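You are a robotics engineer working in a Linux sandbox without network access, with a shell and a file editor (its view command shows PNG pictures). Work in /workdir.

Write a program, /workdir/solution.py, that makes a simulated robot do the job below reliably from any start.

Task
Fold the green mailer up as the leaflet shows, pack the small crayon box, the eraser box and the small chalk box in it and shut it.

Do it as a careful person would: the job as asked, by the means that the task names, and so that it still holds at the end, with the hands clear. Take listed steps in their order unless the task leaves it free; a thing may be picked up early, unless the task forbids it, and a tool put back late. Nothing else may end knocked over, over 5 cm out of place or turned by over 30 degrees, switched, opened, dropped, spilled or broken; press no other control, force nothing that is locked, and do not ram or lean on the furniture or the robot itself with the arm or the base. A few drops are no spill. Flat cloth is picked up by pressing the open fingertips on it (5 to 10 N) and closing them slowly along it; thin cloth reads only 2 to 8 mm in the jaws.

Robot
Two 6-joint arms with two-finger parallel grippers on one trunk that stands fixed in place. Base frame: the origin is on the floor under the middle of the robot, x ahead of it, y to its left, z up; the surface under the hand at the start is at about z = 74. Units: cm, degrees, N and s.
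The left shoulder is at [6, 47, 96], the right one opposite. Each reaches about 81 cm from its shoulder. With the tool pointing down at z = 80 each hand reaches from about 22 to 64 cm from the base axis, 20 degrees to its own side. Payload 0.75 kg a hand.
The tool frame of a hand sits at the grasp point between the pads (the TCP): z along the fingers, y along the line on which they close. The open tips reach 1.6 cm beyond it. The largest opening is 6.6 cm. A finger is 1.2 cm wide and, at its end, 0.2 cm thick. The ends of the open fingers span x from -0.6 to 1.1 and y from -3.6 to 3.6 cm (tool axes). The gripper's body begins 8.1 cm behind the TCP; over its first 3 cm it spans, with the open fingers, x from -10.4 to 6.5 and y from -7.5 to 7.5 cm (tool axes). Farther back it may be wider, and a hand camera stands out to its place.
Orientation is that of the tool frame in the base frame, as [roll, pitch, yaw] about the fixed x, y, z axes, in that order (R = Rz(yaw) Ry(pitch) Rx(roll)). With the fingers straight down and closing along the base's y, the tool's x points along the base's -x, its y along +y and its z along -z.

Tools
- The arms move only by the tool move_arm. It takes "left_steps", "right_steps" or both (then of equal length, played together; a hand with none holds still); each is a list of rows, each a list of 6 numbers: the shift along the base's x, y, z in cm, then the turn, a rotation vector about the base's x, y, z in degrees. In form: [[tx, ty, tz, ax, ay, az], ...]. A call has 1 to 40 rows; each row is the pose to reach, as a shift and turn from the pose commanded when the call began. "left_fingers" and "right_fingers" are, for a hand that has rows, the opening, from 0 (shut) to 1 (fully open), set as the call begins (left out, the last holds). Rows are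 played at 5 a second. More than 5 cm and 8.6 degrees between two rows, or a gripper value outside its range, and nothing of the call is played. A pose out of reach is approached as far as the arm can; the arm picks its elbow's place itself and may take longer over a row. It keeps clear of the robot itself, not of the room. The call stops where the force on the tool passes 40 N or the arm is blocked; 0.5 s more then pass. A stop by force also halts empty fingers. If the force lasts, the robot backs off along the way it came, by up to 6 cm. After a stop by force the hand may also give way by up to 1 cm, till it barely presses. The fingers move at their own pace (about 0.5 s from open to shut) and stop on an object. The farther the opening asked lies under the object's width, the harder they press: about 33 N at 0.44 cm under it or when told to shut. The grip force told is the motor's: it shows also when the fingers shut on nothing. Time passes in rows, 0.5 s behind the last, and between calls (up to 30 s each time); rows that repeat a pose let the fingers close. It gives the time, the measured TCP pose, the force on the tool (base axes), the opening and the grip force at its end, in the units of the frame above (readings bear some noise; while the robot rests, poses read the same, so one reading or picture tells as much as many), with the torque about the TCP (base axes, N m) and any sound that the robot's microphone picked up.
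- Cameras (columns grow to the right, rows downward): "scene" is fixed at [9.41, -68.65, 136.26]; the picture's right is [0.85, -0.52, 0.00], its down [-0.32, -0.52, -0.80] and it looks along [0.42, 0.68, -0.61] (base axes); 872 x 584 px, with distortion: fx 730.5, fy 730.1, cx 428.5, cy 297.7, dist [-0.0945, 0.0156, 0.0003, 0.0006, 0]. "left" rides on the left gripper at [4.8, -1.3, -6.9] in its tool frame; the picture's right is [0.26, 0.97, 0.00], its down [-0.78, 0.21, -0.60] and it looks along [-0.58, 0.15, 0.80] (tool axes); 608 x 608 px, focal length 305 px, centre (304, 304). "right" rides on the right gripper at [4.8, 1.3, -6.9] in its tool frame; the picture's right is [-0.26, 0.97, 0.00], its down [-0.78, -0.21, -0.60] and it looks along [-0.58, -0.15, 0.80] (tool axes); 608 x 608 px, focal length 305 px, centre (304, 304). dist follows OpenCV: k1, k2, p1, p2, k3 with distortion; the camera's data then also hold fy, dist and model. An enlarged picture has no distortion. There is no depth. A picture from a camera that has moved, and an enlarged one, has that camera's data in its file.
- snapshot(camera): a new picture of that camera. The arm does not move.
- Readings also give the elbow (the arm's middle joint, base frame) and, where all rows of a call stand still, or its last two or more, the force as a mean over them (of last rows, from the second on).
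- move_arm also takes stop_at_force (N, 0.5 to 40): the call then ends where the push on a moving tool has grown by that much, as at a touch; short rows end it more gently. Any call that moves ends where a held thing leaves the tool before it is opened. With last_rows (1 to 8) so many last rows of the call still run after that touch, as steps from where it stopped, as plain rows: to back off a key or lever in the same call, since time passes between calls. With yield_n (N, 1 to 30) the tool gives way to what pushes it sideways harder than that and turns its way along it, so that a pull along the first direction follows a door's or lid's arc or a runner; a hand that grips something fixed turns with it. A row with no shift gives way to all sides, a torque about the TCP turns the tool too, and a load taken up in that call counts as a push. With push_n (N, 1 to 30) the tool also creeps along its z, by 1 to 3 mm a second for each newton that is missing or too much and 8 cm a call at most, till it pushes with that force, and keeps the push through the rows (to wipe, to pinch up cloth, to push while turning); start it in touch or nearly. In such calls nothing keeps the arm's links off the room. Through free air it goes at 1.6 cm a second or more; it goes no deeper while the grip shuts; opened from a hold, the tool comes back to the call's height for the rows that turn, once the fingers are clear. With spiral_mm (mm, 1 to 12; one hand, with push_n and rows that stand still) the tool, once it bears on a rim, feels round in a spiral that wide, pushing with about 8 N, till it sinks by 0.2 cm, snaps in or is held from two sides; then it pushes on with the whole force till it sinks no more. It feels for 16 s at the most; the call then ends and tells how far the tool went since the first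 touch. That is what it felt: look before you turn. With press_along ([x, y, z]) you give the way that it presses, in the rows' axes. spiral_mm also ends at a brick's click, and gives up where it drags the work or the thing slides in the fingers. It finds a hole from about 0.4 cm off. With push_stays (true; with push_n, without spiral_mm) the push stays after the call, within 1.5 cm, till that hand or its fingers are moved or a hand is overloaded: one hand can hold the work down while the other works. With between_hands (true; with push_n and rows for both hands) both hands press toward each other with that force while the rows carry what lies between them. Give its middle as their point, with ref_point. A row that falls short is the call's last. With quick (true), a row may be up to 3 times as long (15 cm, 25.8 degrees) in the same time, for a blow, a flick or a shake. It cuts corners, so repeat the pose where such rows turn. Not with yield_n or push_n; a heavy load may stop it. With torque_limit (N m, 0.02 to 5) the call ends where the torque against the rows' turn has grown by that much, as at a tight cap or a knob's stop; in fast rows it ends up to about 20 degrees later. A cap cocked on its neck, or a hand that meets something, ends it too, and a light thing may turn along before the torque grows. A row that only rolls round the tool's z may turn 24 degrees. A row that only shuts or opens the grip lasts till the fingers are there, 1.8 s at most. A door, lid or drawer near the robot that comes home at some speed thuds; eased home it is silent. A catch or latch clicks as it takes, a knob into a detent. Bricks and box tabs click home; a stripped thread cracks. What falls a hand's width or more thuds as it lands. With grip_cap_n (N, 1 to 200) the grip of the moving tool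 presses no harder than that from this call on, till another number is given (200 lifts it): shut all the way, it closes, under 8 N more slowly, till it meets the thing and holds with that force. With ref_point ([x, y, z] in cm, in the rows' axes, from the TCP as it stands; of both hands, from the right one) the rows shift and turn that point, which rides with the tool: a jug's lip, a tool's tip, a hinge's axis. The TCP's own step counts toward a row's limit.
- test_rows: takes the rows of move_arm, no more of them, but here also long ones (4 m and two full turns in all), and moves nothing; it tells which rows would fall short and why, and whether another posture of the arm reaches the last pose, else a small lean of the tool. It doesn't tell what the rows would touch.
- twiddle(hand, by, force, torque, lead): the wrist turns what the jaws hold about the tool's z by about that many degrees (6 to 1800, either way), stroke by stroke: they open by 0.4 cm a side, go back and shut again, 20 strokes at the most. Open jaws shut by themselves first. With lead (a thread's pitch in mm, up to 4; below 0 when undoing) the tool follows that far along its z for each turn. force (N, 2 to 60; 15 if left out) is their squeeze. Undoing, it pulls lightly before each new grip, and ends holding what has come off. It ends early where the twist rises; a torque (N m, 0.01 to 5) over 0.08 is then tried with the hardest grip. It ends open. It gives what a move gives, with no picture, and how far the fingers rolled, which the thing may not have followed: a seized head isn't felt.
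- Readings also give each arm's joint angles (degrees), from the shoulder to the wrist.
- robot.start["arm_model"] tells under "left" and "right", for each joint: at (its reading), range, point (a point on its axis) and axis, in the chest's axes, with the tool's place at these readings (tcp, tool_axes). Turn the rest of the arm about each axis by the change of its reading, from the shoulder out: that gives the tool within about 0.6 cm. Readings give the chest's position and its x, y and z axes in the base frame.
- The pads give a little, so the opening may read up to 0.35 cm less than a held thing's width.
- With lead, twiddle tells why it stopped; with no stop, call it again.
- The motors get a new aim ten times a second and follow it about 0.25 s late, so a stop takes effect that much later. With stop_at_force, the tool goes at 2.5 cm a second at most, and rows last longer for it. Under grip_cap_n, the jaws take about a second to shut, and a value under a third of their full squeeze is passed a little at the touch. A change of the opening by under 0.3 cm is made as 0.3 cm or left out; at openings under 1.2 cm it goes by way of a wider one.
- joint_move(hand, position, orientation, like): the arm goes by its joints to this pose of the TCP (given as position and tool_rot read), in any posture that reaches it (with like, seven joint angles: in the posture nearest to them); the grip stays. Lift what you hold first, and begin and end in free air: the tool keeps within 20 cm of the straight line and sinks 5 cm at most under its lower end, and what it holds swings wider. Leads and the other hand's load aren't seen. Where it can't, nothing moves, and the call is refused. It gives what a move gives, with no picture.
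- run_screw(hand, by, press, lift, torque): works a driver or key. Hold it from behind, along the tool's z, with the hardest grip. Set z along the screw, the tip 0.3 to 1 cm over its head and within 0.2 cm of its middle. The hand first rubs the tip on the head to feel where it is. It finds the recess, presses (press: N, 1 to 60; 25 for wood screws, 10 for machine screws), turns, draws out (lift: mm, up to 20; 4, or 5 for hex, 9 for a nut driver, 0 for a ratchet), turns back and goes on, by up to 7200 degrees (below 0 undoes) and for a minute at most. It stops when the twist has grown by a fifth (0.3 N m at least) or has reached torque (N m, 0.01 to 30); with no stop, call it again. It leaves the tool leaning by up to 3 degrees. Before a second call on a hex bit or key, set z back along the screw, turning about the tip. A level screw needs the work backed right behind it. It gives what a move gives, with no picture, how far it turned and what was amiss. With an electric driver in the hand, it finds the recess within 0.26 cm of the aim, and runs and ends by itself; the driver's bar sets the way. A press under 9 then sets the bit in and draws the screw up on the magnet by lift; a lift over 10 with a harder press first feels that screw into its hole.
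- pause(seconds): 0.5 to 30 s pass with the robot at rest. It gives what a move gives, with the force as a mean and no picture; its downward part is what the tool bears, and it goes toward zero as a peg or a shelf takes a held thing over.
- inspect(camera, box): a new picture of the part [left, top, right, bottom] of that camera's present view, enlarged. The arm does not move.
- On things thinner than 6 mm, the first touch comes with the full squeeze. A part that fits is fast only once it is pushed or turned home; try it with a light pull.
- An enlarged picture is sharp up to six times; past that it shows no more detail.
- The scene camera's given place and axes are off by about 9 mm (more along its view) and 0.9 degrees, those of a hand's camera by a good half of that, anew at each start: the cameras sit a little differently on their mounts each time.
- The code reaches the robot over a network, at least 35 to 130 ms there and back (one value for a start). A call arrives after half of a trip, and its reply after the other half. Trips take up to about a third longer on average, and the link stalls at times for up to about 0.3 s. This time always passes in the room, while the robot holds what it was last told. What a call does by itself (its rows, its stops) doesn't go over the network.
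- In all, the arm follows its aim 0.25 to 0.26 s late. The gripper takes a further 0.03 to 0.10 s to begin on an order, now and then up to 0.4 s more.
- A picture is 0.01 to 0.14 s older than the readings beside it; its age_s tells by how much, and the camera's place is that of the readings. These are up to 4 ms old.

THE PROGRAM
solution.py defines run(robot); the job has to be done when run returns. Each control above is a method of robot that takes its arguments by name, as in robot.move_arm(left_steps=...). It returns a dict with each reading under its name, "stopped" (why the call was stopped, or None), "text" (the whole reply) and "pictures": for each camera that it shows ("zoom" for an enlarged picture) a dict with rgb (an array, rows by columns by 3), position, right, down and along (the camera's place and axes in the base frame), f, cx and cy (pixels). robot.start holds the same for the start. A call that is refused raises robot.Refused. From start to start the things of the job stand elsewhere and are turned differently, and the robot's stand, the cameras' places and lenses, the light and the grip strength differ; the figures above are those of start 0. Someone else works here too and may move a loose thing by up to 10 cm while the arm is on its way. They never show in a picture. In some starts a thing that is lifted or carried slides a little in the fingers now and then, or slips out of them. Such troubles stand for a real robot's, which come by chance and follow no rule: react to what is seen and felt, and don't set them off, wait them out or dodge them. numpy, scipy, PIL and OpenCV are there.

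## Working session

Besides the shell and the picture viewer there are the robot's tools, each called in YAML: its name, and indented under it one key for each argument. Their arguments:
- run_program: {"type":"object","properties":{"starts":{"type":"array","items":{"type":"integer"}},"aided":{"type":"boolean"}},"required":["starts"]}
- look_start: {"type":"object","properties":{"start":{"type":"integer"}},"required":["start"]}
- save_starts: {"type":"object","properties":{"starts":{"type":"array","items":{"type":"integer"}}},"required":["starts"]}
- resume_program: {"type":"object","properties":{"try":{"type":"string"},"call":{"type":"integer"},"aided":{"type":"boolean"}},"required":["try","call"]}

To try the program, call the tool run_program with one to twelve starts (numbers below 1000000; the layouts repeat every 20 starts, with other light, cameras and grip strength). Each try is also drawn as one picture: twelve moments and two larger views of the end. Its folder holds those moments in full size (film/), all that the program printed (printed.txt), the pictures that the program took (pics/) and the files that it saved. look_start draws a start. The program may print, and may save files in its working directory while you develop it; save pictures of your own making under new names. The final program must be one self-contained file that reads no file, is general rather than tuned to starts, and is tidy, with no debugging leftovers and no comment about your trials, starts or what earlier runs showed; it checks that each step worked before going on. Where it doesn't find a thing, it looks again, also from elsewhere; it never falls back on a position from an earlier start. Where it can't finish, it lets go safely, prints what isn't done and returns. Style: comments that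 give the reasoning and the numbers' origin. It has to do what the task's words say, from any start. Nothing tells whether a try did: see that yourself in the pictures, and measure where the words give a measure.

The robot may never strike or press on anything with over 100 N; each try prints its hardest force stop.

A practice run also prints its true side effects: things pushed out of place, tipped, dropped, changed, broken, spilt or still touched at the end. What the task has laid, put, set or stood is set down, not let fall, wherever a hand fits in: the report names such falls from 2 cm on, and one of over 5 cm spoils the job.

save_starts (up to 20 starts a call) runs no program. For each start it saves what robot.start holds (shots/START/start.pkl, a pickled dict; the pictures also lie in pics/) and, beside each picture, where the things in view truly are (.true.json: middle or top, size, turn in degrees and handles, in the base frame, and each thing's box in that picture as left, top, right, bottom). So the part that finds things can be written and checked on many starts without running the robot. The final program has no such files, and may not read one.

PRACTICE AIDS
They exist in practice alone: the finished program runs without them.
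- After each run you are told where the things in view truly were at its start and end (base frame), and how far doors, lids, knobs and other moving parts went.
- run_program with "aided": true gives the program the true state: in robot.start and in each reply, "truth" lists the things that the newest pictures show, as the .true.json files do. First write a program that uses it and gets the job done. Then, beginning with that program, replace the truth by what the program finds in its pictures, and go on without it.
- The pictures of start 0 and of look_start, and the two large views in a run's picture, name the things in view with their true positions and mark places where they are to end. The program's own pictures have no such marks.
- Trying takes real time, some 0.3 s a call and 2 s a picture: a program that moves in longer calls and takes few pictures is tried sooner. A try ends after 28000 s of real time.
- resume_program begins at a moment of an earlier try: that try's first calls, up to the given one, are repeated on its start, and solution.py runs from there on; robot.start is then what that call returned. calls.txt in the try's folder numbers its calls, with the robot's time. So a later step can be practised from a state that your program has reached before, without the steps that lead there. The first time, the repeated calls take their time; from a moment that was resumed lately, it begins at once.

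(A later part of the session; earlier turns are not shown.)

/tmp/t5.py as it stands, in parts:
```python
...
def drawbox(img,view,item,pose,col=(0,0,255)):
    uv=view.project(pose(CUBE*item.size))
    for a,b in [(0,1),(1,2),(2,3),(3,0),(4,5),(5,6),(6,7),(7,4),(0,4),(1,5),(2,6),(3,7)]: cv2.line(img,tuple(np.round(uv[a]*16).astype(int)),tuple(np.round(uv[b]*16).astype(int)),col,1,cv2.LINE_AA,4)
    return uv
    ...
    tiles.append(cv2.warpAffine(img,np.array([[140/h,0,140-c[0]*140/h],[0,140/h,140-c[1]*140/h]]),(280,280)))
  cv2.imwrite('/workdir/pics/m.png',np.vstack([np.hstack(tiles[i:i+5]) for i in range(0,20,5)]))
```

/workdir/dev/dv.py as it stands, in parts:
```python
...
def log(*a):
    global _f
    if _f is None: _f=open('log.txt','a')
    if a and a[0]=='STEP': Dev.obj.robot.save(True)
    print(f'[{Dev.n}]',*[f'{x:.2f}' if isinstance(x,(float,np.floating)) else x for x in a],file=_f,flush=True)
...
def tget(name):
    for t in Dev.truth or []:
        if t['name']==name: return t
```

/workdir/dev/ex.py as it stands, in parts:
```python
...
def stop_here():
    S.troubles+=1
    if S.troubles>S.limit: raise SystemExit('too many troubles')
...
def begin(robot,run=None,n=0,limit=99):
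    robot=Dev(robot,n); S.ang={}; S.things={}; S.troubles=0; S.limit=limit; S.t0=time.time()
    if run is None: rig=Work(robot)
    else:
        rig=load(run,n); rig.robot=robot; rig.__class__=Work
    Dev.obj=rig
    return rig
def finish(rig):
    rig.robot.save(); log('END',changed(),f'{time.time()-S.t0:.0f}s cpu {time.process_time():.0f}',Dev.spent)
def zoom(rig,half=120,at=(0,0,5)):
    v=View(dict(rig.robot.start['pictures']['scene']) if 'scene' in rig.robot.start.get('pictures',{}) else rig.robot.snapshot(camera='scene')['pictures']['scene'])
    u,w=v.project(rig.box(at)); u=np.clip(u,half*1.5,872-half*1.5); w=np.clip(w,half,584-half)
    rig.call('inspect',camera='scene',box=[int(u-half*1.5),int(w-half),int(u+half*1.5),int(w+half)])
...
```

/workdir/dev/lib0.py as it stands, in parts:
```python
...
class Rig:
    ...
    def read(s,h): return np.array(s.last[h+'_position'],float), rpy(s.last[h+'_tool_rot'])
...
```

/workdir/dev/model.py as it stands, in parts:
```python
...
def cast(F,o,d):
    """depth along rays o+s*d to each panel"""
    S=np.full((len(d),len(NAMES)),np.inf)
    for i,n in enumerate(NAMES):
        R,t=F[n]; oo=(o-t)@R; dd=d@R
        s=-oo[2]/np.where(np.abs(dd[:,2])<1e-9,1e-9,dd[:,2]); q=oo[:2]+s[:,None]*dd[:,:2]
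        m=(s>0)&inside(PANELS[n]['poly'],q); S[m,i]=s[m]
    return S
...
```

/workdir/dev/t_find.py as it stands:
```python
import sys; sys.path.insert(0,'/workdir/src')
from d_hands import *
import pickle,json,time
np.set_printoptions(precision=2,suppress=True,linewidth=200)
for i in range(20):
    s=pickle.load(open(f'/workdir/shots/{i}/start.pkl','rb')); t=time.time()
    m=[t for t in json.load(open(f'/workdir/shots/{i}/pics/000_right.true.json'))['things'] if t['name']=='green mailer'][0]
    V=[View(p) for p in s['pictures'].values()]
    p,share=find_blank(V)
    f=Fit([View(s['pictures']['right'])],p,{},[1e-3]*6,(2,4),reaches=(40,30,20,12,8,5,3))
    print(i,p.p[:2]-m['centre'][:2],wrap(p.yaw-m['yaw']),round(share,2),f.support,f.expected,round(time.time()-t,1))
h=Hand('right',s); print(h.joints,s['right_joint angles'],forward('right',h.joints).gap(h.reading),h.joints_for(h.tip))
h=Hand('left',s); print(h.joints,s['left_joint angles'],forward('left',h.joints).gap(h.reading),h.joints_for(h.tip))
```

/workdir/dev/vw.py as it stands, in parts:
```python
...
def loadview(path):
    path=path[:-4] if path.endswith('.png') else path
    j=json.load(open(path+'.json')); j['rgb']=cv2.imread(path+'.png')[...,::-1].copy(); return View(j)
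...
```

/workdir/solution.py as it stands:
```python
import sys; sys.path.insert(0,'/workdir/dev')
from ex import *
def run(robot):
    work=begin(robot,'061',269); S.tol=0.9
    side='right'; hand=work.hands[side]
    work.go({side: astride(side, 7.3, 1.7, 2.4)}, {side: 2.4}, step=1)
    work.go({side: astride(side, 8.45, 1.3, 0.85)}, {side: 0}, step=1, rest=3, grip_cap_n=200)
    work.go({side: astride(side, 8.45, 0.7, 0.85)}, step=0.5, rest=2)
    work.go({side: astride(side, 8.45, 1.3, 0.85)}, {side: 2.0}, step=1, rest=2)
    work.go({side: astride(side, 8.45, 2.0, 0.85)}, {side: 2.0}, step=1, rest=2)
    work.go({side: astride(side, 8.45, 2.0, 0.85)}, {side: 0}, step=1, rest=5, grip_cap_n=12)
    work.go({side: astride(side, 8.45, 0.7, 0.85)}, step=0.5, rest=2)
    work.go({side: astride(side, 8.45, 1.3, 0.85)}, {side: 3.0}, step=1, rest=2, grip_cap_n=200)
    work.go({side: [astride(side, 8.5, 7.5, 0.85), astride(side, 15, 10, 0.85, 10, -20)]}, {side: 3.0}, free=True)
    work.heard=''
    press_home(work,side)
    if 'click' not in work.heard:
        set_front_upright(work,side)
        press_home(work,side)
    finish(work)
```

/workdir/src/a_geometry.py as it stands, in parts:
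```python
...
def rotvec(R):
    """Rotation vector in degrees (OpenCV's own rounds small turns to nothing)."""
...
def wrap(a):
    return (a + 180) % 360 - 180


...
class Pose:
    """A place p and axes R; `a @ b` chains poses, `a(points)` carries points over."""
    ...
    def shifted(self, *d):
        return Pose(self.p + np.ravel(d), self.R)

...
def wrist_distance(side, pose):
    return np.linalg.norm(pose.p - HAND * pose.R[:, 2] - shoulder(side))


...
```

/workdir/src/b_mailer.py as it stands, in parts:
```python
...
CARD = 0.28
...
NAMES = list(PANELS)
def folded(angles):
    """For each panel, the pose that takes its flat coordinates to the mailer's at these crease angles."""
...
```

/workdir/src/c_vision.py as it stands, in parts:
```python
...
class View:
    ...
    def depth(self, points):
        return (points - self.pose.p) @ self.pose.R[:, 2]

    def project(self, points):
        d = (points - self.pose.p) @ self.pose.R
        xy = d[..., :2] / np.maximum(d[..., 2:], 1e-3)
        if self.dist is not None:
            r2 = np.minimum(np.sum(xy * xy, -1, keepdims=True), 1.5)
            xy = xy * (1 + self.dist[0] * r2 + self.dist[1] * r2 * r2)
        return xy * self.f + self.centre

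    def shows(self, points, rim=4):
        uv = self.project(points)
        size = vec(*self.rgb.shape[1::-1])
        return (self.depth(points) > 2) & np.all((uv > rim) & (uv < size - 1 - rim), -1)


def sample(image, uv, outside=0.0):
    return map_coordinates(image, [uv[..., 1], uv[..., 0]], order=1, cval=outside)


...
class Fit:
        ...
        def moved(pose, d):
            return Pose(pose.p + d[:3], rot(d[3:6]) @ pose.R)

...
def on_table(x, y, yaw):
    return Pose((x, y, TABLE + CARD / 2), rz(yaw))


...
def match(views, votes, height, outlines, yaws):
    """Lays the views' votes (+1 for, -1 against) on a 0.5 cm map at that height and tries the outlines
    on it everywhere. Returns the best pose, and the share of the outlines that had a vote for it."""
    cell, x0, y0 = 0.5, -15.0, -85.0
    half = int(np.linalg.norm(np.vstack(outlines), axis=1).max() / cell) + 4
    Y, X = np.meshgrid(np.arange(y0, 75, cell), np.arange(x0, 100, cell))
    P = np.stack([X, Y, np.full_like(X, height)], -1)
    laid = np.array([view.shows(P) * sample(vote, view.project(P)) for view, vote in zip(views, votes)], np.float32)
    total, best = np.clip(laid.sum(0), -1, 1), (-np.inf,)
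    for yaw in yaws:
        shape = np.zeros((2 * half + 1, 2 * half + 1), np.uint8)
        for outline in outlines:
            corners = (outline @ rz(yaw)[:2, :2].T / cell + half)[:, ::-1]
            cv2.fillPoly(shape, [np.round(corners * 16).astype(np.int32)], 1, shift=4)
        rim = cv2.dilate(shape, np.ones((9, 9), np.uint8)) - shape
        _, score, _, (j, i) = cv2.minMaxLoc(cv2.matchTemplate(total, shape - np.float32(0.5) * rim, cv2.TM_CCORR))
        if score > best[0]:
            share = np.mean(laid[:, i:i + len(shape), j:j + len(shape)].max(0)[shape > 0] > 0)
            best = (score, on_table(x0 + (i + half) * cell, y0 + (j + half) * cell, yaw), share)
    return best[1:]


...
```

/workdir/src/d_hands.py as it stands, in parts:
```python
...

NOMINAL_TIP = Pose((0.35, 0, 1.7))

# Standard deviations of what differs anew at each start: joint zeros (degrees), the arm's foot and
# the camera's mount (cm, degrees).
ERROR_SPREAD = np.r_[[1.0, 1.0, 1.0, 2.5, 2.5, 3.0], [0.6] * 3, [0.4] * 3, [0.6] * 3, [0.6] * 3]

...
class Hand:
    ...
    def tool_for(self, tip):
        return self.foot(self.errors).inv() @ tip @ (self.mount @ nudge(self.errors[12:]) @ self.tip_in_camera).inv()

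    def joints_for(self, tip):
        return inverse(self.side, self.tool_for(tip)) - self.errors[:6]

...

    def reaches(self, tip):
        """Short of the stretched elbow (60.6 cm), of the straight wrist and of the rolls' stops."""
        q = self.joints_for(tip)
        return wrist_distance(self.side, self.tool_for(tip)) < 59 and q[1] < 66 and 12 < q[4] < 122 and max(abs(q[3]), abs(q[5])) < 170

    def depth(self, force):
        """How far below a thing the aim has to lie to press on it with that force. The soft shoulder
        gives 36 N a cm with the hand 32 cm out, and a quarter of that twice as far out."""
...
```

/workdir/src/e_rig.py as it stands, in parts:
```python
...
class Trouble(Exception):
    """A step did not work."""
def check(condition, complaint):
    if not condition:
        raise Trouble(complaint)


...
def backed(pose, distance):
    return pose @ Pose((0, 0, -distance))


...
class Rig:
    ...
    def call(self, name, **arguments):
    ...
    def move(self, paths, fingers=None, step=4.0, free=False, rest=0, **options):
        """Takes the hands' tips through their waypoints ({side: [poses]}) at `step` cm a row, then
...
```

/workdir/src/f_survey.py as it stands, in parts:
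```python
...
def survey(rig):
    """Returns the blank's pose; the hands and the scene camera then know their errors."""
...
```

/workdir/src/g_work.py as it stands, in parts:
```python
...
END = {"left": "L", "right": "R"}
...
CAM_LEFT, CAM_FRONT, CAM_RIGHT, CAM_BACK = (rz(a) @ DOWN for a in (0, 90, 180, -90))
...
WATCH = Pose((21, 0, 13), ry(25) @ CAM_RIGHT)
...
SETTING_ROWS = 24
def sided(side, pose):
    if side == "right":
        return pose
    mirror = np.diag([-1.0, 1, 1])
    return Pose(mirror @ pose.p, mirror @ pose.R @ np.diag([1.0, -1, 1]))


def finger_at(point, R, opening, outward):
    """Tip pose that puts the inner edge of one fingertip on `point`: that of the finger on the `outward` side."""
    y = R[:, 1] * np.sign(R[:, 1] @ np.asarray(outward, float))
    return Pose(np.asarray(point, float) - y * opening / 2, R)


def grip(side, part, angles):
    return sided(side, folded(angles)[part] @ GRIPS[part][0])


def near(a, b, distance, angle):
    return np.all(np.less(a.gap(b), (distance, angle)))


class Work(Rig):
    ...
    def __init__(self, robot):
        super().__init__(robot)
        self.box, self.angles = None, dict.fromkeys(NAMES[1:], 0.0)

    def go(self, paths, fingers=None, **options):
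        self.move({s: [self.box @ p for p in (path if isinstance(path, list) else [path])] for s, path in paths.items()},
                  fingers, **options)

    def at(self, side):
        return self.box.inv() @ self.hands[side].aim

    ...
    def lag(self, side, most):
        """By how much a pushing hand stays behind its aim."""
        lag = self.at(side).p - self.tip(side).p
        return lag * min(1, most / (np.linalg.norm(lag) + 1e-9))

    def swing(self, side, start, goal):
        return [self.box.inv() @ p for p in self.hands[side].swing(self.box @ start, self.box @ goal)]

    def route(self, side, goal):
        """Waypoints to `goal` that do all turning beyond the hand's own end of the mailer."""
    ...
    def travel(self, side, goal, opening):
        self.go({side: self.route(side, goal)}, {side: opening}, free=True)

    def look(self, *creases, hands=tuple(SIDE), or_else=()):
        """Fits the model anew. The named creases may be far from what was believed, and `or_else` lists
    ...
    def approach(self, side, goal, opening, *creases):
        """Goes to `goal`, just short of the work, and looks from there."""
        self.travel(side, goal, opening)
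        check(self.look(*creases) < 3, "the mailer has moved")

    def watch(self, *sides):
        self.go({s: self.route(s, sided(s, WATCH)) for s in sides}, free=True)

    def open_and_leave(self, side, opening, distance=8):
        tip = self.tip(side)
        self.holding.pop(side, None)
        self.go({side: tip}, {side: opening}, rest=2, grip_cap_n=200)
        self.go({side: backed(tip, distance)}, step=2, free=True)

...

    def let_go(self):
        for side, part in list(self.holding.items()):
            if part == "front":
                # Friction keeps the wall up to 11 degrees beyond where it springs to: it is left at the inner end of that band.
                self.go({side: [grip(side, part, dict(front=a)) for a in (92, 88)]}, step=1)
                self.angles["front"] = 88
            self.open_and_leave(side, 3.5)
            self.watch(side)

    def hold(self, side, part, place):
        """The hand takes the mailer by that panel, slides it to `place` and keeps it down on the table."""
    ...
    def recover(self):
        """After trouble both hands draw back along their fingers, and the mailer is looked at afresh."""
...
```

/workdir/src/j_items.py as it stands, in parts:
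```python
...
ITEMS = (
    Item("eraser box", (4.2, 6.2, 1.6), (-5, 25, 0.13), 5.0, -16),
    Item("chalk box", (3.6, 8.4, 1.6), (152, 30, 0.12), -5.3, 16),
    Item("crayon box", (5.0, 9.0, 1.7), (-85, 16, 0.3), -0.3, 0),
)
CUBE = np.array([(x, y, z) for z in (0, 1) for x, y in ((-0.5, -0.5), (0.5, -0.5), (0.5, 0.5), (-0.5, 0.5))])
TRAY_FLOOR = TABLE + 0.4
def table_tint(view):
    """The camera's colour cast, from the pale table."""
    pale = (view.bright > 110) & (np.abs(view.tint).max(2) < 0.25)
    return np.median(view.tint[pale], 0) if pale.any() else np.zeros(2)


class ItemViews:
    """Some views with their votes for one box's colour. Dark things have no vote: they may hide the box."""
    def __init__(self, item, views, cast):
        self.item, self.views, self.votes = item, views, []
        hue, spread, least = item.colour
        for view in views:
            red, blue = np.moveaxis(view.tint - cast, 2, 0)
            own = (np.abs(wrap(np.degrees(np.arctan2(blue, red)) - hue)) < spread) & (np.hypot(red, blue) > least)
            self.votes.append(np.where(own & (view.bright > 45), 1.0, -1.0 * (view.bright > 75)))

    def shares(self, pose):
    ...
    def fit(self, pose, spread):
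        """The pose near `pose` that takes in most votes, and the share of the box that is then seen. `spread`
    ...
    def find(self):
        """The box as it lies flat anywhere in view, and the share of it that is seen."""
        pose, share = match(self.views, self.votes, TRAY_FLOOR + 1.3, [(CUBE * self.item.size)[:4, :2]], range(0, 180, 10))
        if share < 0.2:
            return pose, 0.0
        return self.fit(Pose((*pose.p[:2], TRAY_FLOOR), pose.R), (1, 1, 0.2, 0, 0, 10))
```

```bash
cd /workdir; python3 - <<'E'
p='src/j_items.py'; s=open(p).read()
s=s.replace('(-5, 25, 0.13)','(-5, 20, 0.08)').replace('(152, 30, 0.12)','(152, 25, 0.1)').replace('(-85, 16, 0.3)','(-85, 14, 0.25)')
s=s.replace('''        self.item, self.views, self.votes = item, views, []
        hue, spread, least = item.colour
        for view in views:
            red, blue = np.moveaxis(view.tint - cast, 2, 0)
            own = (np.abs(wrap(np.degrees(np.arctan2(blue, red)) - hue)) < spread) & (np.hypot(red, blue) > least)
            self.votes.append(np.where(own & (view.bright > 45), 1.0, -1.0 * (view.bright > 75)))
''','''        self.item, self.views, self.votes, self.on_pale = item, views, [], []
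        hue, spread, least = item.colour
        for view in views:
            # Where the picture is burnt out, it has no cast either.
            tint = view.tint - cast * (view.rgb.min(2, keepdims=True) < 245)
            along, across = np.moveaxis(tint @ rz(hue)[:2, :2], 2, 0)
            own = (along > least) & (np.abs(across) < 0.02 + along * np.tan(np.radians(spread))) & (view.bright > 45)
            self.votes.append(np.where(own, 1.0, -1.0 * (view.bright > 75)))
            self.on_pale.append(np.where(own | (np.hypot(along, across) < 0.12), self.votes[-1], 0))
''')
s=s.replace('''        """The box as it lies flat anywhere in view, and the share of it that is seen."""
        pose, share = match(self.views, self.votes, TRAY_FLOOR + 1.3, [(CUBE * self.item.size)[:4, :2]], range(0, 180, 10))
''','''        """The box as it lies flat anywhere in view, and the share of it that is seen. It shows as two
        stripes of its colour on the pale tray or table, which tells it from the gloss on the wooden floor."""
        stripes = [(CUBE[:4, :2] * (0.3, 1) + (x, 0)) * self.item.size[:2] for x in (-0.35, 0.35)]
        pose, share = match(self.views, self.on_pale, TRAY_FLOOR + 1.3, stripes, range(0, 180, 10))
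''')
open(p,'w').write(s)
E
dev/py /tmp/t5.py | cut -c1-100; dev/py /workdir/dev/t_find.py 2>&1 | tail -3
cat > /tmp/t7.py <<'E'
from t_items import *
R='/workdir/runs/051_start2/pics/'; cast=table_tint(loadview(R+'321_left.png')); tiles=[]
tipcam=None
for n,k in ((325,0),(327,0),(340,1),(342,1),(355,2),(357,2)):
    v=loadview(R+f'{n}_left.png'); img=v.rgb[...,::-1].copy(); it=ITEMS[k]
    p,sh=ItemViews(it,[v],cast).find(); drawbox(img,v,it,p); print(n,p.p,p.yaw,sh); tiles.append(cv2.resize(img,(460,460)))
cv2.imwrite('/workdir/pics/m.png',np.vstack([np.hstack(tiles[i:i+3]) for i in (0,3)]))
E
dev/py /tmp/t7.py
```

```text
0 | 1.00 [0.8 1.1] z74.5 -0 | 1.01 [0.7 1.4] z74.4 1 | 0.99 [0.8 1.1] z74.5 -0 | 0.3s
1 | 1.02 [-0.2 -1.1] z74.4 -1 | 0.55 [-0.5 -1.3] z74.3 -3 | 1.00 [-0.  -1.1] z74.3 -1 | 0.2s
2 | 1.02 [-0.4  0.4] z74.4 4 | 0.98 [-0.5 -0.2] z74.3 4 | 0.99 [-0.3  1. ] z74.4 4 | 0.3s
3 | 1.00 [-0.1  2.3] z74.4 -0 | 0.97 [-0.1  2.5] z74.4 -0 | 0.89 [-0.   2.3] z74.4 -1 | 0.3s
4 | 1.04 [ 0.3 -0.5] z74.4 -9 | 1.02 [-0.  -0.5] z74.5 -4 | 0.95 [ 1.  -0.2] z74.4 -4 | 0.3s
5 | 1.06 [3.2 1.2] z74.5 -2 | 1.04 [2.4 1. ] z74.5 -3 | 0.98 [4.4 1.8] z74.5 -2 | 0.3s
6 | 1.02 [-0.3  1.5] z74.5 -2 | 1.02 [-0.4  1.6] z74.5 -1 | 1.01 [-0.3  1.5] z74.4 -1 | 0.3s
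7 | 1.01 [0.6 1.7] z74.4 -3 | 0.85 [0.2 1.9] z74.4 -3 | 0.99 [1.1 1.8] z74.3 -3 | 0.3s
8 | 1.02 [1.2 0.2] z74.5 -1 | 0.97 [1.  0.5] z74.5 -0 | 0.95 [1.6 0.4] z74.4 0 | 0.3s
9 | 1.03 [ 0.2 -0.1] z74.4 1 | 0.93 [0.6 0.2] z74.4 3 | 0.97 [ 0.1 -0.4] z74.5 4 | 0.3s
10 | 1.03 [1.9 2.5] z74.4 -5 | 1.00 [2.6 3.2] z74.5 -5 | 0.89 [1.2 2.4] z74.3 -6 | 0.3s
11 | 0.82 [-3.   0.1] z74.4 1 | 0.85 [-3.5  0.4] z74.3 2 | 0.97 [-2.5  0.1] z74.4 2 | 0.3s
12 | 0.98 [ 0.5 -0.4] z74.3 -5 | 0.91 [ 0.1 -0.7] z74.4 -6 | 0.97 [1.  0.2] z74.4 -5 | 0.3s
13 | 1.02 [0.4 0.7] z74.6 -5 | 0.94 [0.9 0.5] z74.4 -4 | 0.93 [0.5 1.3] z74.4 -4 | 0.3s
14 | 0.98 [-0.4  0.9] z74.4 -3 | 0.88 [-0.4  0.7] z74.4 -3 | 0.93 [-0.1  1.1] z74.4 -3 | 0.2s
15 | 1.03 [1.4 1.1] z74.6 2 | 1.02 [2.  1.2] z74.5 1 | 1.01 [1.1 1. ] z74.5 2 | 0.3s
16 | 1.04 [1.2 2. ] z74.4 -2 | 0.98 [1.2 2.2] z74.5 -1 | 0.99 [1.2 2. ] z74.4 1 | 0.2s
17 | 1.01 [1.  0.9] z74.4 -3 | 0.95 [1.1 1.2] z74.5 -2 | 0.89 [1.1 0.5] z74.4 -2 | 0.3s
18 | 1.02 [-1.9 -0.7] z74.3 2 | 1.03 [-1.9 -0.8] z74.5 2 | 0.93 [-1.9 -0.4] z74.5 3 | 0.3s
19 | 1.03 [-0.9  0.1] z74.3 -0 | 0.90 [-1.  0.] z74.5 1 | 1.02 [-0.9  0.1] z74.5 0 | 0.3s
    print(i,p.p[:2]-m['centre'][:2],wrap(p.yaw-m['yaw']),round(share,2),f.support,f.expected,round(time.time()-t,1))
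                                                                                  ^^^^^^^^^^
AttributeError: 'Fit' object has no attribute 'expected'
325 [ 77.88 -63.21  74.78] 24.154863046423362 0.6285471457575901
327 [39.58 24.91 74.08] 174.2628946540895 0.9745241813818473
340 [31.39 27.04 74.21] 173.60949274441137 0.7471853649127438
342 [31.76 26.54 74.15] 173.1663291207859 0.9251575916301711
355 [47.61 23.49 74.21] 174.13467428171577 0.6441832091666322
357 [47.99 23.07 74.05] -5.89848488350357 0.9678268626631046
```

View /workdir/pics/m.png

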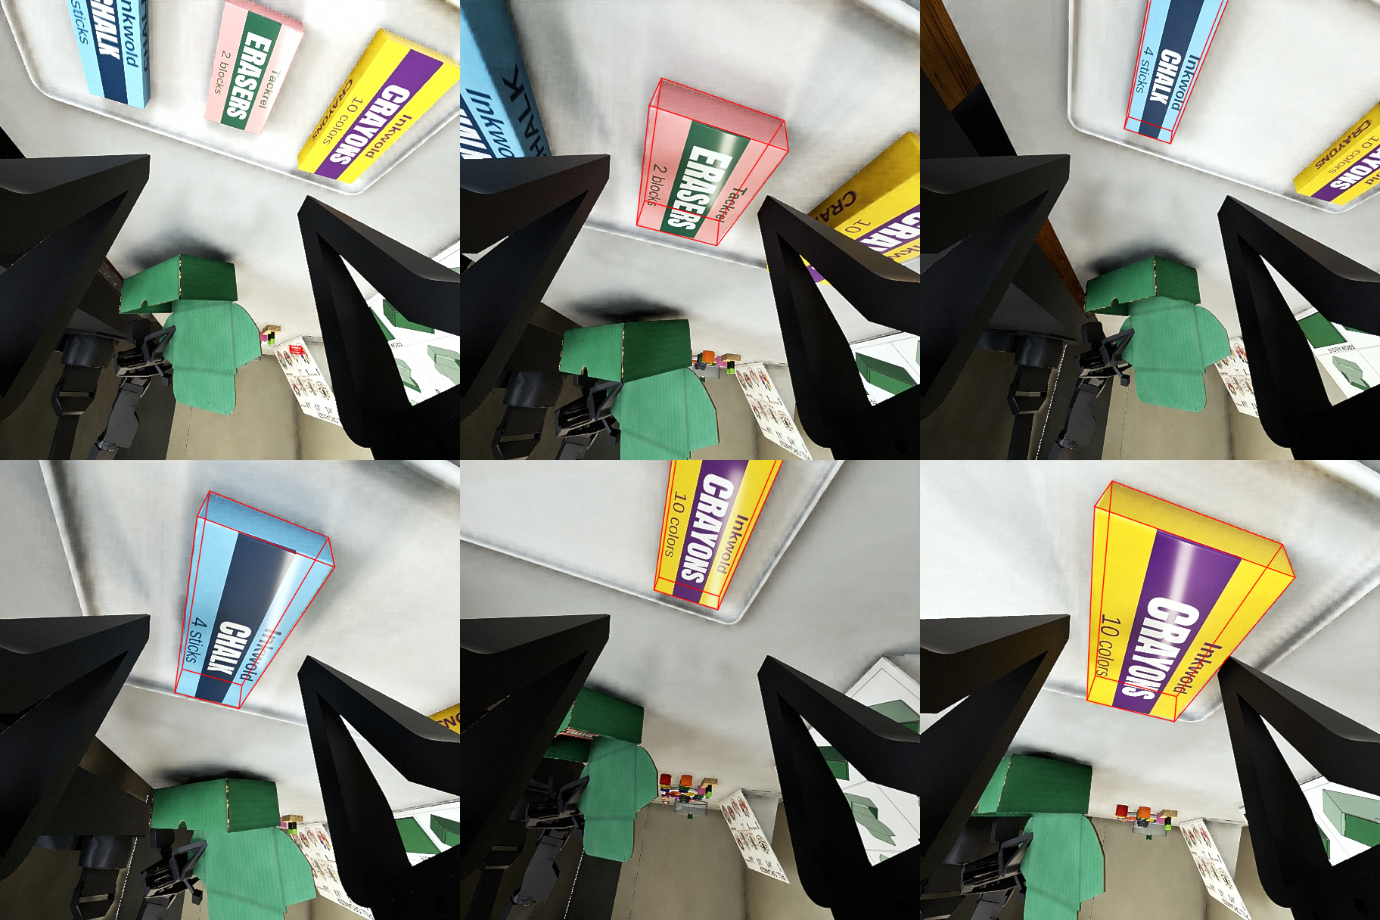

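```bash
cd /workdir; for r in 055 056 057 058; do echo "## $r"; tail -n +2 runs/${r}_start2/solution.py; done; dev/lg 210 058 | tail -28
```

```text
## 055
from ex import *
def run(robot):
    rig=begin(robot,'050',259)
    rig.angles.update(SHUT,lid=0)
    rig.go({'left':Pose((-22,0,14),rig.at('left').R)},free=True)
    carry(rig,'right',on_table(34,-10,-102)); R_(rig,'carried')
    release(rig,'right')
    hold_tuck(rig,'right')
    fold_wing(rig,'left')
    hold_tuck(rig,'left')
    release(rig,'right')
    carry(rig,'left',on_table(33,-11,-76)); R_(rig,'carried','l')
    fold_wing(rig,'right')
    hold_tuck(rig,'right')
    release(rig,'left')
    s='left'
    G(rig,'pre',{s:rig.via(s,(-20,6,10),backstop(s,7.5).shifted(-8,0,0))+[backstop(s,7.0)]},{s:0},free=True)
    G(rig,'stop',{s:backstop(s)},step=1,sides='lr')
    s='right'
    for t in ((20,45),(70,90),(108,)):
        G(rig,'roll',{s:[tuck_grip(s,0,t).shifted(0,0,-0.3) for t in t]},step=2,rest=20*(len(t)==1),sides='lr')
    zoom(rig,80,(0,2,10))
    G(rig,'unroll',{s:[tuck_grip(s,0,t) for t in (90,70)]},step=2)
    release(rig,s,2.0)
    zoom(rig,80,(0,2,10)); R_(rig,'end','lr')
## 056
from ex import *
def run(robot):
    rig=begin(robot,'055',306)
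    s='right'
    rig.angles.update(tuck=57,lid=1)
    rig.look([s],{'lid':3,'tuck':8,'wingR':6,'wingL':6})
    t0=rig.angles['tuck']; x=-1
    c=lambda *a: cage(*a).shifted(x,0,0)
    first=c(0,t0-15,-12)
    G(rig,'pre',{s:[rig.at(s).shifted(0,0,4)]+rig.swing(s,rig.at(s).shifted(0,0,4),first.shifted(0,0,4))+[first]},{s:CAGE},free=True)
    for k in ((0,t0+10,-12),(0,90,-12),(3,105,-12),(15,114,-8),(30,116,0),(45,116,12),(58,116,26),(66,113,34),(72,110,40)):
        G(rig,str(k),{s:c(*k)},step=1,sides='lr')
        if k[0] in (15,45,58,66,72): zoom(rig,80,(0,0,8))
    G(rig,'off',{s:[rig.at(s),backed(rig.at(s),7)]},{s:6},step=1.5,free=True)
    zoom(rig,80,(0,0,8)); R_(rig,'end','lr')
## 057
from ex import *
def run(robot):
    rig=begin(robot,'056',308)
    s='right'
    t0=rig.angles['tuck']; x=-1
    c=lambda *a: cage(*a).shifted(x,0,0)
    G(rig,'a',{s:[c(*k) for k in ((0,t0+10,-12),(0,90,-12),(5,105,-12),(18,110,-6),(33,111,4),(48,111,16),(62,110,28))]},step=1,sides='lr')
    for k in ((72,24),(80,9),(88,-5),(95,-15),(100,-18)):
        G(rig,str(k),{s:lid_press(*k).shifted(x,0,0)},step=1,sides='lr',rest=10*(k[0]==100))
        if k[0] in (72,80,95): zoom(rig,80,(0,0,8))
    G(rig,'off',{s:[rig.at(s).shifted(0,0,1),rig.at(s).shifted(0,0,8)]},step=1.5,free=True)
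    G(rig,'off',{'left':[rig.at('left').shifted(0,2,0),rig.at('left').shifted(-6,4,10)]},free=True)
    rig.call('pause',seconds=10)
    zoom(rig,80,(0,0,8)); R_(rig,'end','lr')
## 058
from ex import *
def run(robot):
    rig=begin(robot,'057',312)
    s='right'; x=-1
    for k in ((80,9),(88,-5),(95,-15),(100,-18)):
        G(rig,str(k),{s:lid_press(*k,4.8).shifted(x,0,0)},{s:4.8},step=1,sides='lr',rest=10*(k[0]==100))
    zoom(rig,80,(0,0,8))
    G(rig,'off',{s:[rig.at(s).shifted(0,0,1),rig.at(s).shifted(0,0,8)]},step=1.5)
    G(rig,'off',{'left':[rig.at('left').shifted(0,2,0),rig.at('left').shifted(-6,4,10)]})
    rig.call('pause',seconds=10)
    zoom(rig,80,(0,0,8)); R_(rig,'end','lr')
058_start2
[313] (80, 9) l e[-0 0 0] t0 F[1 1 0] w0.0 g26 | r e[-0.4 0.3 0.9] t2 F[2 -3 1] w4.81 g0 (32.9, -11.2, 74.1, -72.0, 0) front=90 back=91 lid=72 tuck=103 earFL=89 earBL=90 outerL=90 topL=94 innerL=85 wingL=90 win
[314] (88, -5) l e[-0 -0 -0] t0 F[1 -0 -0] w0.0 g26 | r e[-0.5 0.4 1.1] t2 F[3 -3 3] w4.79 g0 (32.9, -11.2, 74.1, -72.0, 0) front=90 back=91 lid=72 tuck=103 earFL=89 earBL=90 outerL=90 topL=94 innerL=85 wingL=9
[315] (95, -15) l e[-0 0 -0] t0 F[0 1 -0] w0.0 g26 | r e[-0.5 0.3 1.1] t2 F[3 -6 3] w4.77 g0 (32.9, -11.2, 74.1, -72.0, 0) front=90 back=91 lid=80 tuck=98 earFL=89 earBL=90 outerL=90 topL=94 innerL=85 wingL=90 
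[316] (100, -18) l e[-0 0 -0] t0 F[0 0 0] w0.0 g25 | r e[-0.5 0.3 1.1] t2 F[3 -6 3] w4.77 g0 (32.9, -11.2, 74.1, -72.0, 0) front=90 back=91 lid=87 tuck=93 earFL=89 earBL=89 outerL=90 topL=94 innerL=85 wingL=90 
[318] off r e[-0.2 0.4 0.7] t1 F[0 0 -2] w4.81 g0 (32.9, -11.2, 74.1, -72.0, 0) front=90 back=91 lid=87 tuck=93 earFL=89 earBL=89 outerL=90 topL=94 innerL=85 wingL=90 earBR=90
[319] off l e[0.5 0.4 1.6] t2 F[6 4 -1] w0.0 g26 (32.9, -11.2, 74.1, -72.0, 0) front=90 back=91 lid=87 tuck=93 earFL=89 outerL=90 topL=94 innerL=85 wingL=90 topR=79 wingR=96
[321] end l e[0.4 0.4 1.7] t2 F[4 3 -2] w0.0 g26 | r e[-0.3 0.6 1.1] t2 F[-1 0 -2] w4.81 g0 (32.9, -11.2, 74.1, -72.0, 0) front=90 back=91 lid=87 tuck=93 earFL=89 outerL=90 topL=94 innerL=85 wingL=90 topR=79 wi
```

```bash
cd /workdir; python3 - <<'E'
p='src/c_vision.py'; s=open(p).read()
s=s.replace('''    laid = np.array([view.shows(P) * sample(vote, view.project(P)) for view, vote in zip(views, votes)], np.float32)
''','''    # At a grazing angle, upright things would smear far over the map.
    steep = [np.linalg.norm(P - v.pose.p, axis=2) < 2.5 * (v.pose.p[2] - height) for v in views]
    laid = np.array([ok * v.shows(P) * sample(vote, v.project(P)) for v, vote, ok in zip(views, votes, steep)], np.float32)
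''')
open(p,'w').write(s)
p='src/d_hands.py'; s=open(p).read()
s=s.replace('''    def reaches(self, tip):
        """Short of the stretched elbow (60.6 cm), of the straight wrist and of the rolls' stops."""
        q = self.joints_for(tip)
        return wrist_distance(self.side, self.tool_for(tip)) < 59 and q[1] < 66 and 12 < q[4] < 122 and max(abs(q[3]), abs(q[5])) < 170
''','''    def reaches(self, tip):
        """Short of the stretched elbow (60.6 cm), of the straight wrist, of the rolls' stops and of
        the robot's platform, which ends at x = 17 and z = 83."""
        q, (x, _, z) = self.joints_for(tip), tip(GRIPPER_CORNERS).T
        return (wrist_distance(self.side, self.tool_for(tip)) < 59 and q[1] < 66 and 14 < q[4] < 122
                and max(abs(q[3]), abs(q[5])) < 170 and np.all((x > 18.7) | (z > 84.7)))
''')
s=s.replace('''NOMINAL_TIP = Pose((0.35, 0, 1.7))
''','''NOMINAL_TIP = Pose((0.35, 0, 1.7))

# The ends of the fingers' rail, the camera, and the bracket opposite to it.
GRIPPER_CORNERS = np.array([(x, y, -9.3) for x in (-2.8, 2) for y in (-7.5, 7.5)] + [(6.1, 0, -9.6), (-11.5, 0, -12)])
''')
open(p,'w').write(s)
p='src/g_work.py'; s=open(p).read()
s=s.replace('''        self.box, self.angles = None, dict.fromkeys(NAMES[1:], 0.0)
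''','''        self.box, self.angles = None, dict.fromkeys(NAMES[1:], 0.0)
''')
s=s.replace('''    def let_go(self):
        for side, part in list(self.holding.items()):
            if part == "front":
                # Friction keeps the wall up to 11 degrees beyond where it springs to: it is left at the inner end of that band.
                self.go({side: [grip(side, part, dict(front=a)) for a in (92, 88)]}, step=1)
                self.angles["front"] = 88
''','''    def bend(self, side, crease, *angles, **options):
        """The holding hand swings its panel through these angles of the crease."""
        part, held = self.holding[side], self.at(side)
        on_panel = folded(self.angles)[part].inv() @ held
        self.go({side: [folded({**self.angles, crease: a})[part] @ on_panel for a in angles]}, **options)
        self.angles[crease] = angles[-1]

    def let_go(self):
        for side, part in list(self.holding.items()):
            if part == "front":
                # Friction keeps the wall up to 11 degrees beyond where it springs to: it is left at the inner end of that band.
                self.go({side: [grip(side, part, dict(front=a)) for a in (92, 88)]}, step=1)
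                self.angles["front"] = 88
            elif self.angles["lid"] < -6:
                self.bend(side, "lid", 3, step=1)
''')
open(p,'w').write(s)
E
cat > src/k_pack.py <<'E'
from j_items import *

# ----------------------------------------------------------------------------------------------
# Packing: the right hand holds the lid, the left lays the boxes side by side on the bottom
# ----------------------------------------------------------------------------------------------

# As far from the tray as the left arm reaches into the mailer.
PACKING = on_table(33.5, -9.2, -107)

# With the hand leaning to the front by LEAN and the lid leaning back by 9 degrees, the gripper
# passes between lid and front wall when its tip is at y = LANE.
LEAN, LANE = 27, 0.7

LOOKOUTS = [Pose(p, rx(-lean) @ DOWN) for *p, lean in (
    (33, 20, 96, 0), (45, 20, 96, 0), (32, 34, 95, 0), (30, 8, 100, 25), (41, 8, 100, 25), (50, 30, 92, 0))]


def grasp(lean):
    """Across the box, 0.7 cm over its underside, and as far back as suits LANE."""
    return Pose((0, 0.45, 0.7), rx(lean) @ CAM_FRONT)


def swing_to(work, goal, fingers=None):
    hand = work.hands["left"]
    work.move({"left": hand.swing(hand.aim, goal)}, fingers, free=True)


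def seek(work, item):
    """Looks from more and more places till the box is seen well. Returns its pose and the camera's cast."""
    views = []
    for lookout in LOOKOUTS:
        swing_to(work, lookout, {"left": FULL_OPENING})
        views.append(work.view("left"))
        work.cast = table_tint(views[0])
        pose, share = ItemViews(item, views[-2:], work.cast).find()
        log("seek", item.name, pose.p, pose.yaw, share)
        if share > 0.6:
            return pose


def plan_grasp(hand, pose):
    """The box's pose, turned end for end if need be, and a lean at which the hand can take it."""
    ends = sorted((pose, pose @ Pose(R=rz(180))), key=lambda p: wrist_distance("left", p @ grasp(LEAN)))
    for lean in (LEAN, 20, 12, 36, 4, 45):
        for end in ends:
            tip = end @ grasp(lean)
            if all(hand.reaches(p) for p in (tip, backed(tip, 9), tip.shifted(0, 0, 6))):
                return end, lean
    raise Trouble("a box lies out of reach")


def pick(work, item, pose):
    """Closes in on the box in three stages, with a look before each, as it may have been moved. Returns the grip's lean."""
    hand = work.hands["left"]
    pose, lean = plan_grasp(hand, pose)
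    swing_to(work, backed(pose @ grasp(lean), 9), {"left": min(item.size[0] + 2, FULL_OPENING)})
    for distance, most in ((3.5, 2.0), (0, 0.8), (0, 0.6)):
        seen, share = ItemViews(item, [work.view("left")], work.cast).fit(pose, (1, 1, 0.15, 0, 0, 8))
        log("pick", distance, pose.inv()(seen.p), wrap(seen.yaw - pose.yaw), share, "off", truth_off(item.name, seen))
        if share < 0.5 or not near(seen, pose, most, 12):
            work.move({"left": backed(hand.aim, max(0, 86 - hand.aim.p[2]))}, step=2, free=True)
            raise Trouble(f"the {item.name} is not where it was")
        pose = Pose((*seen.p[:2], np.clip(seen.p[2], TABLE, TRAY_FLOOR + 0.3)), seen.R)
        work.move({"left": backed(pose @ grasp(lean), distance)}, step=1.5, free=True)
    # 15 N holds the box, yet lets it swivel between the pads as it is laid down.
    work.move({"left": hand.aim}, {"left": 0}, rest=5, grip_cap_n=15)
    work.holding["left"] = item.name
    return hand.aim, lean


def in_hand(work, item, held):
    """The box's pose in the hand, from its picture; the jaws have set it square and in the middle."""
    hand = work.hands["left"]
    check(abs(hand.opening - item.size[0]) < 0.5, f"the {item.name} is not in the fingers")
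    seen, share = ItemViews(item, [work.view("left")], work.cast).fit(hand.tip @ held, (0.1, 1.5, 0.7, 15, 2, 2))
    log("in hand", (held.inv() @ hand.tip.inv() @ seen).p, rotvec((held.inv() @ hand.tip.inv() @ seen).R), share)
    return hand.tip.inv() @ seen if share > 0.5 else held


def lay_in(work, item, held):
    """The outer boxes go in rolled a little, so that the outer finger's back clears the side wall."""
    width, length, _ = item.size

    def laid(held):
        # Laid flat, the box has to leave the tuck 0.5 cm at the front wall.
        tip = held.inv().p * (0, 1, 1)
        y = np.clip(LANE - tip[1], length / 2 - 4.45, 4.9 - length / 2)
        return Pose((item.x, y, CARD / 2 + width / 2 * sin(abs(item.roll))), ry(item.roll)) @ Pose(tip, rx(LEAN) @ CAM_FRONT)

    def pitch(held):
        return np.degrees(np.arcsin((rx(LEAN) @ CAM_FRONT @ held.R)[2, 1]))

    goal = laid(held)
    over = 7.3 + length / 2 * sin(abs(pitch(held)))
    beside = Pose((-21, -3, goal.p[2] + over), goal.R)
    swing_to(work, work.box @ beside)
    if not near(work.box, PACKING, 1.0, 3):
        work.hold("right", "lid", PACKING)
        work.look(hands=())
    try:
        work.go({"left": [beside, goal.shifted(0, -0.3, over)]}, free=True)
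        held = in_hand(work, item, held)
        goal = laid(held)
        check(abs(goal.p[1] - LANE) < 0.7 and goal.p[2] < 2.6 and abs(pitch(held)) < 40, f"the {item.name} has slid in the fingers")
        work.go({"left": [goal.shifted(0, 0, z) for z in (over - 0.5, 3.5)]}, step=1.5)
        check(work.lag("left", 3)[2] > -1 and abs(pitch(in_hand(work, item, held)) - pitch(held)) < 20, f"the {item.name} caught on the rim")
        work.go({"left": goal.shifted(work.lag("left", 0.5) * (1, 1, 0))}, step=1)
        del work.holding["left"]
        work.go({"left": work.at("left").shifted(0, 0, min(1.5, max(0, -0.3 - work.lag("left", 3)[2])))}, {"left": width + 0.5}, rest=3)
    finally:
        x, y, z = work.at("left").p
        if x > -12:
            out = Pose((x + np.tan(np.radians(item.roll)) * (8 - min(z, 8)) * 0.7, y - 0.3, beside.p[2]), goal.R)
            work.go({"left": [out, beside]}, step=2, free=True)


def put_back(work, tip):
    """Sets a box down again where it was taken, feeling for the tray, as it may hang lower in the fingers now."""
    hand = work.hands["left"]
    work.holding.pop("left", None)
    if hand.opening > 1:
        swing_to(work, tip.shifted(0, 0, 6))
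        work.move({"left": tip.shifted(0, 0, 0.2)}, step=1)
        work.move({"left": hand.tip}, {"left": min(hand.opening + 1.5, FULL_OPENING)}, rest=3)
    work.move({"left": hand.tip.shifted(0, 0, max(0, 84 - hand.tip.p[2]))}, step=2, free=True)


def lies_inside(work, item):
    """Whether the box's colour shows through the mailer's opening, on a fifth of its area at least."""
    work.travel("left", sided("left", Pose((8, -2, 17), ry(15) @ CAM_RIGHT)), FULL_OPENING)
    seen = ItemViews(item, [work.view("left")], work.cast)
    work.watch("left")
    opening = work.box([(x, y, 4.0) for x in np.arange(-8.4, 8.5, 0.2) for y in np.arange(-5, 5.1, 0.2)])
    area = 0.04 * np.sum(sample(seen.votes[0], seen.views[0].project(opening)) > 0)
    log("inside", item.name, area)
    return area > 0.12 * item.size[0] * item.size[1]


def pack(work, item):
    work.hold("right", "lid", PACKING)
    if work.angles["lid"] > -6:
        work.bend("right", "lid", -9, step=1)
    work.approach("left", sided("left", WATCH), FULL_OPENING)
    pose = seek(work, item)
    if pose is None:
        return check(lies_inside(work, item), f"the {item.name} was not found")
    # The gripper needs 15 cm between the box and the tip of the lid's left wing.
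    short = 15 - np.linalg.norm((pose.p - work.box((-13.1, 6, 0)))[:2])
    if short > 0:
        work.hold("right", "lid", PACKING.shifted(0, -min(short + 1.5, 14), 0))
    tip, lean = pick(work, item, pose)
    try:
        check(abs(work.hands["left"].opening - item.size[0]) < 0.5, f"the fingers missed the {item.name}")
        work.move({"left": tip.shifted(0, 0, 6)}, step=2, free=True)
        lay_in(work, item, grasp(lean).inv())
    except Trouble:
        put_back(work, tip)
        raise
E
cat > src/l_close.py <<'E'
from k_pack import *

# ----------------------------------------------------------------------------------------------
# Wings, tuck and lid
# ----------------------------------------------------------------------------------------------

# Here the left arm reaches round its wing, and at CLOSING the right one.
LEFT_WING, CLOSING = on_table(34, -10, -102), on_table(33, -11, -76)

# (wing's angle, hand's turn, distance of the push from the crease). From 160 degrees a wing springs back to 93.
WING_PATH = ((-25, 20, 3.8), (0, 18, 3.8), (35, 8, 3.9), (65, -2, 4.0), (95, -12, 4.0), (125, -24, 3.9), (157, -35, 3.8))


def lid_part(name, lid, **angles):
    return folded({"back": 90, "lid": lid, **angles})[name]


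def wing_push(side, angle, yaw, distance=3.8):
    point = lid_part("wingR", 0, wingR=angle)((8.26 + distance, 16.66, -0.35))
    return sided(side, Pose(point, rz(yaw) @ ry(42) @ CAM_RIGHT))


def fold_wing(work, side):
    """The other hand keeps the lid upright by its tuck, and shut fingers push the wing round."""
    wing, path = "wing" + END[side], [wing_push(side, *k) for k in WING_PATH]
    for _ in range(3):
        work.hold(OTHER[side], "tuck", LEFT_WING if side == "left" else CLOSING)
        work.approach(side, sided(side, WATCH), 0, wing)
        if work.angles[wing] > 72:
            return
        work.go({side: work.route(side, backed(path[0], 5)) + path[:1]}, free=True)
        work.go({side: path[1:3]}, step=1.5)
        for pose in path[3:]:
            work.go({side: pose.shifted(work.lag(side, 1.2))}, step=1.5)
        work.go({side: path[-1].shifted(work.lag(side, 1.2))}, rest=SETTING_ROWS)
        clear = wing_push(side, 70, -5)
        work.go({side: [path[5], path[4], clear, backed(clear, 8)]}, step=1.5, free=True)
        work.angles[wing] = 93
    raise Trouble(f"the {side} wing does not stay in")


def backstop(y):
    return sided("left", Pose((2.5, y, 3.2), rz(42) @ ry(57) @ CAM_FRONT))


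def set_backstop(work):
    """The left fingers stand behind the back wall, or bending the tuck and the lid would push the mailer away."""
    if not near(work.at("left"), backstop(5.75), 0.7, 5):
        work.go({"left": work.route("left", backstop(8).shifted(-8, 0, 0)) + [backstop(7)]}, {"left": 0}, free=True)
        work.go({"left": backstop(5.75)}, step=1)


def clear_backstop(work):
    work.go({"left": [backstop(7.5), backstop(8.5).shifted(-8, 0, 1), Pose((-21, 4, 12), backstop(0).R)]}, step=2, free=True)


def fold_tuck(work):
    """The hand rolls the tuck to 108 degrees, as far as the wings let it; it springs back to 57."""
    for _ in range(3):
        if work.angles["tuck"] > 40:
            return
        work.hold("right", "tuck", CLOSING)
        work.approach("left", sided("left", WATCH), 0)
        set_backstop(work)
        rolled = [grip("right", "tuck", dict(back=90, tuck=a)) for a in (20, 45, 70, 90, 108)]
        work.go({"right": [pose.shifted(0, 0, -0.3) for pose in rolled]}, step=2, rest=SETTING_ROWS)
        work.go({"right": rolled[3:1:-1]}, step=2)
        work.open_and_leave("right", 2.0, 9)
        work.angles["tuck"] = 57
        work.look("tuck", hands=("right",))
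    check(work.angles["tuck"] > 40, "the tuck does not stay bent")


CAGE = 4.3

# (lid's angle, tuck's angle, hand's pitch): the tuck is bent far enough to pass inside of the front wall.
CAGE_PATH = ((5, 105, -12), (18, 110, -6), (33, 111, 4), (48, 111, 16), (62, 110, 28))


def cage(lid, tuck, pitch):
    """One fingertip lies on the tuck and the other, CAGE from it, on the lid: so the hand sets both angles."""
    top, flap = lid_part("lid", lid), lid_part("tuck", lid, tuck=tuck)
    corner, across = top((-1, 20.93, 0)), rx(pitch) @ (0, CAGE, 0)
    on_top, on_flap = corner - top.R[:, 2] * CARD / 2, corner - flap.R[:, 2] * CARD / 2
    down_flap, _ = np.linalg.solve(np.c_[flap.R[1:, 1], top.R[1:, 1]], (on_top - on_flap - across)[1:])
    return Pose(on_flap + min(down_flap, 4.1) * flap.R[:, 1] + across / 2, rx(pitch) @ CAM_RIGHT)


def lid_press(lid, pitch, opening):
    """The same hand, placed by the fingertip that lies on the lid."""
    return finger_at(lid_part("lid", lid)((-1, 17.16, -CARD / 2)), rx(pitch) @ CAM_RIGHT, opening, (0, 1, 0))


def swing_lid_down(work):
    lid, tuck = work.angles["lid"], work.angles["tuck"]
    if not near(work.box, CLOSING, 5, 15) and lid < 20 and tuck < 20:
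        work.hold("right", "tuck", CLOSING)
    set_backstop(work)
    path = [cage(lid, t, max(-12, lid + t / 2 - 88)) for t in (tuck - 15, tuck + 10, max(tuck + 15, 90))]
    start = work.at("right")
    start = start.shifted(0, 0, max(0, 23 - start.p[2]))
    work.go({"right": [start] + work.swing("right", start, path[0].shifted(0, 0, 4)) + path[:1]}, {"right": CAGE}, free=True)
    work.go({"right": path[1:] + [cage(*k) for k in CAGE_PATH if k[0] > lid + 3] + [lid_press(72, 24, CAGE)]}, step=1)
    # From 72 degrees on the front wall keeps the tuck in, and the finger that did so can leave.
    work.go({"right": [lid_press(*k, 4.8) for k in ((80, 9), (88, -5), (91, -15))]}, {"right": 4.8}, step=1)
    work.go({"right": work.at("right").shifted(0, 0, -work.hands["right"].depth(3) + min(0, work.lag("right", 1)[2]))}, step=0.5, rest=5)
    work.go({"right": [work.at("right").shifted(0, 0, z) for z in (1.5, 9)]}, step=1.5, free=True)
    work.angles.update(lid=90, tuck=91)


def shut_lid(work):
    for _ in range(3):
        if work.angles["lid"] < 84:
            swing_lid_down(work)
            clear_backstop(work)
        work.watch(*SIDE)
        work.call("pause", seconds=5)
        work.look("lid", or_else=[dict(lid=45, tuck=70)])
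        if work.angles["lid"] >= 84:
            return
    raise Trouble("the lid does not stay shut")
E
cat > src/z_run.py <<'E'
from l_close import *

# ----------------------------------------------------------------------------------------------
# The job, in the leaflet's order
# ----------------------------------------------------------------------------------------------


def find_mailer(work):
    work.box = survey(work)


STEPS = [
    ("find the flat mailer", find_mailer),
    ("fold the front wall up", raise_front),
    ("fold the back wall up", raise_back),
    ("fold the left ears in", fold_ears, "left"),
    ("fold the right ears in", fold_ears, "right"),
    ("roll the right side wall", fold_side, "right"),
    ("roll the left side wall", fold_side, "left"),
    *((f"pack the {item.name}", pack, item) for item in ITEMS),
    ("fold the left wing in", fold_wing, "left"),
    ("fold the right wing in", fold_wing, "right"),
    ("fold the tuck", fold_tuck),
    ("shut the lid", shut_lid),
]


def proceed(work, first=0, last=99):
    for k, (name, step, *arguments) in list(enumerate(STEPS))[first:last + 1]:
        work.step = k
        log("STEP", k, name)
        for attempt in range(4):
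            try:
                if attempt and work.box:
                    work.recover()
                step(work, *arguments)
                break
            except Trouble as trouble:
                log("TROUBLE", trouble)
                print(f"{name}: {trouble}")
                stop_here()
        else:
            return
E
cat >> dev/ex.py <<'E'
def truth_off(name,pose):
    t=tget(name) or tget('small '+name)
    return f"{(pose.p-np.array(t['centre'])+(0,0,0.8)).round(2)} {(pose.yaw-t['yaw'])%180-90:.1f}" if t else None
builtins.truth_off=truth_off
E
cat > solution.py <<'E'
import sys; sys.path.insert(0,'/workdir/dev')
from ex import *
def run(robot):
    work=begin(robot,'062',282,limit=1)
    try: proceed(work,6)
    except SystemExit: pass
    zoom(work,80); finish(work)
E
python3 -c "import solution"; dev/py /tmp/t7.py | head -1; cat runs/062_start10/calls.txt | tail -3
```

```text
325 [39.26 25.19 74.14] 173.73433506884902 0.7278458897378906
280 568.4 s move_arm
281 570.2 s move_arm
282 571.8 s move_arm
```

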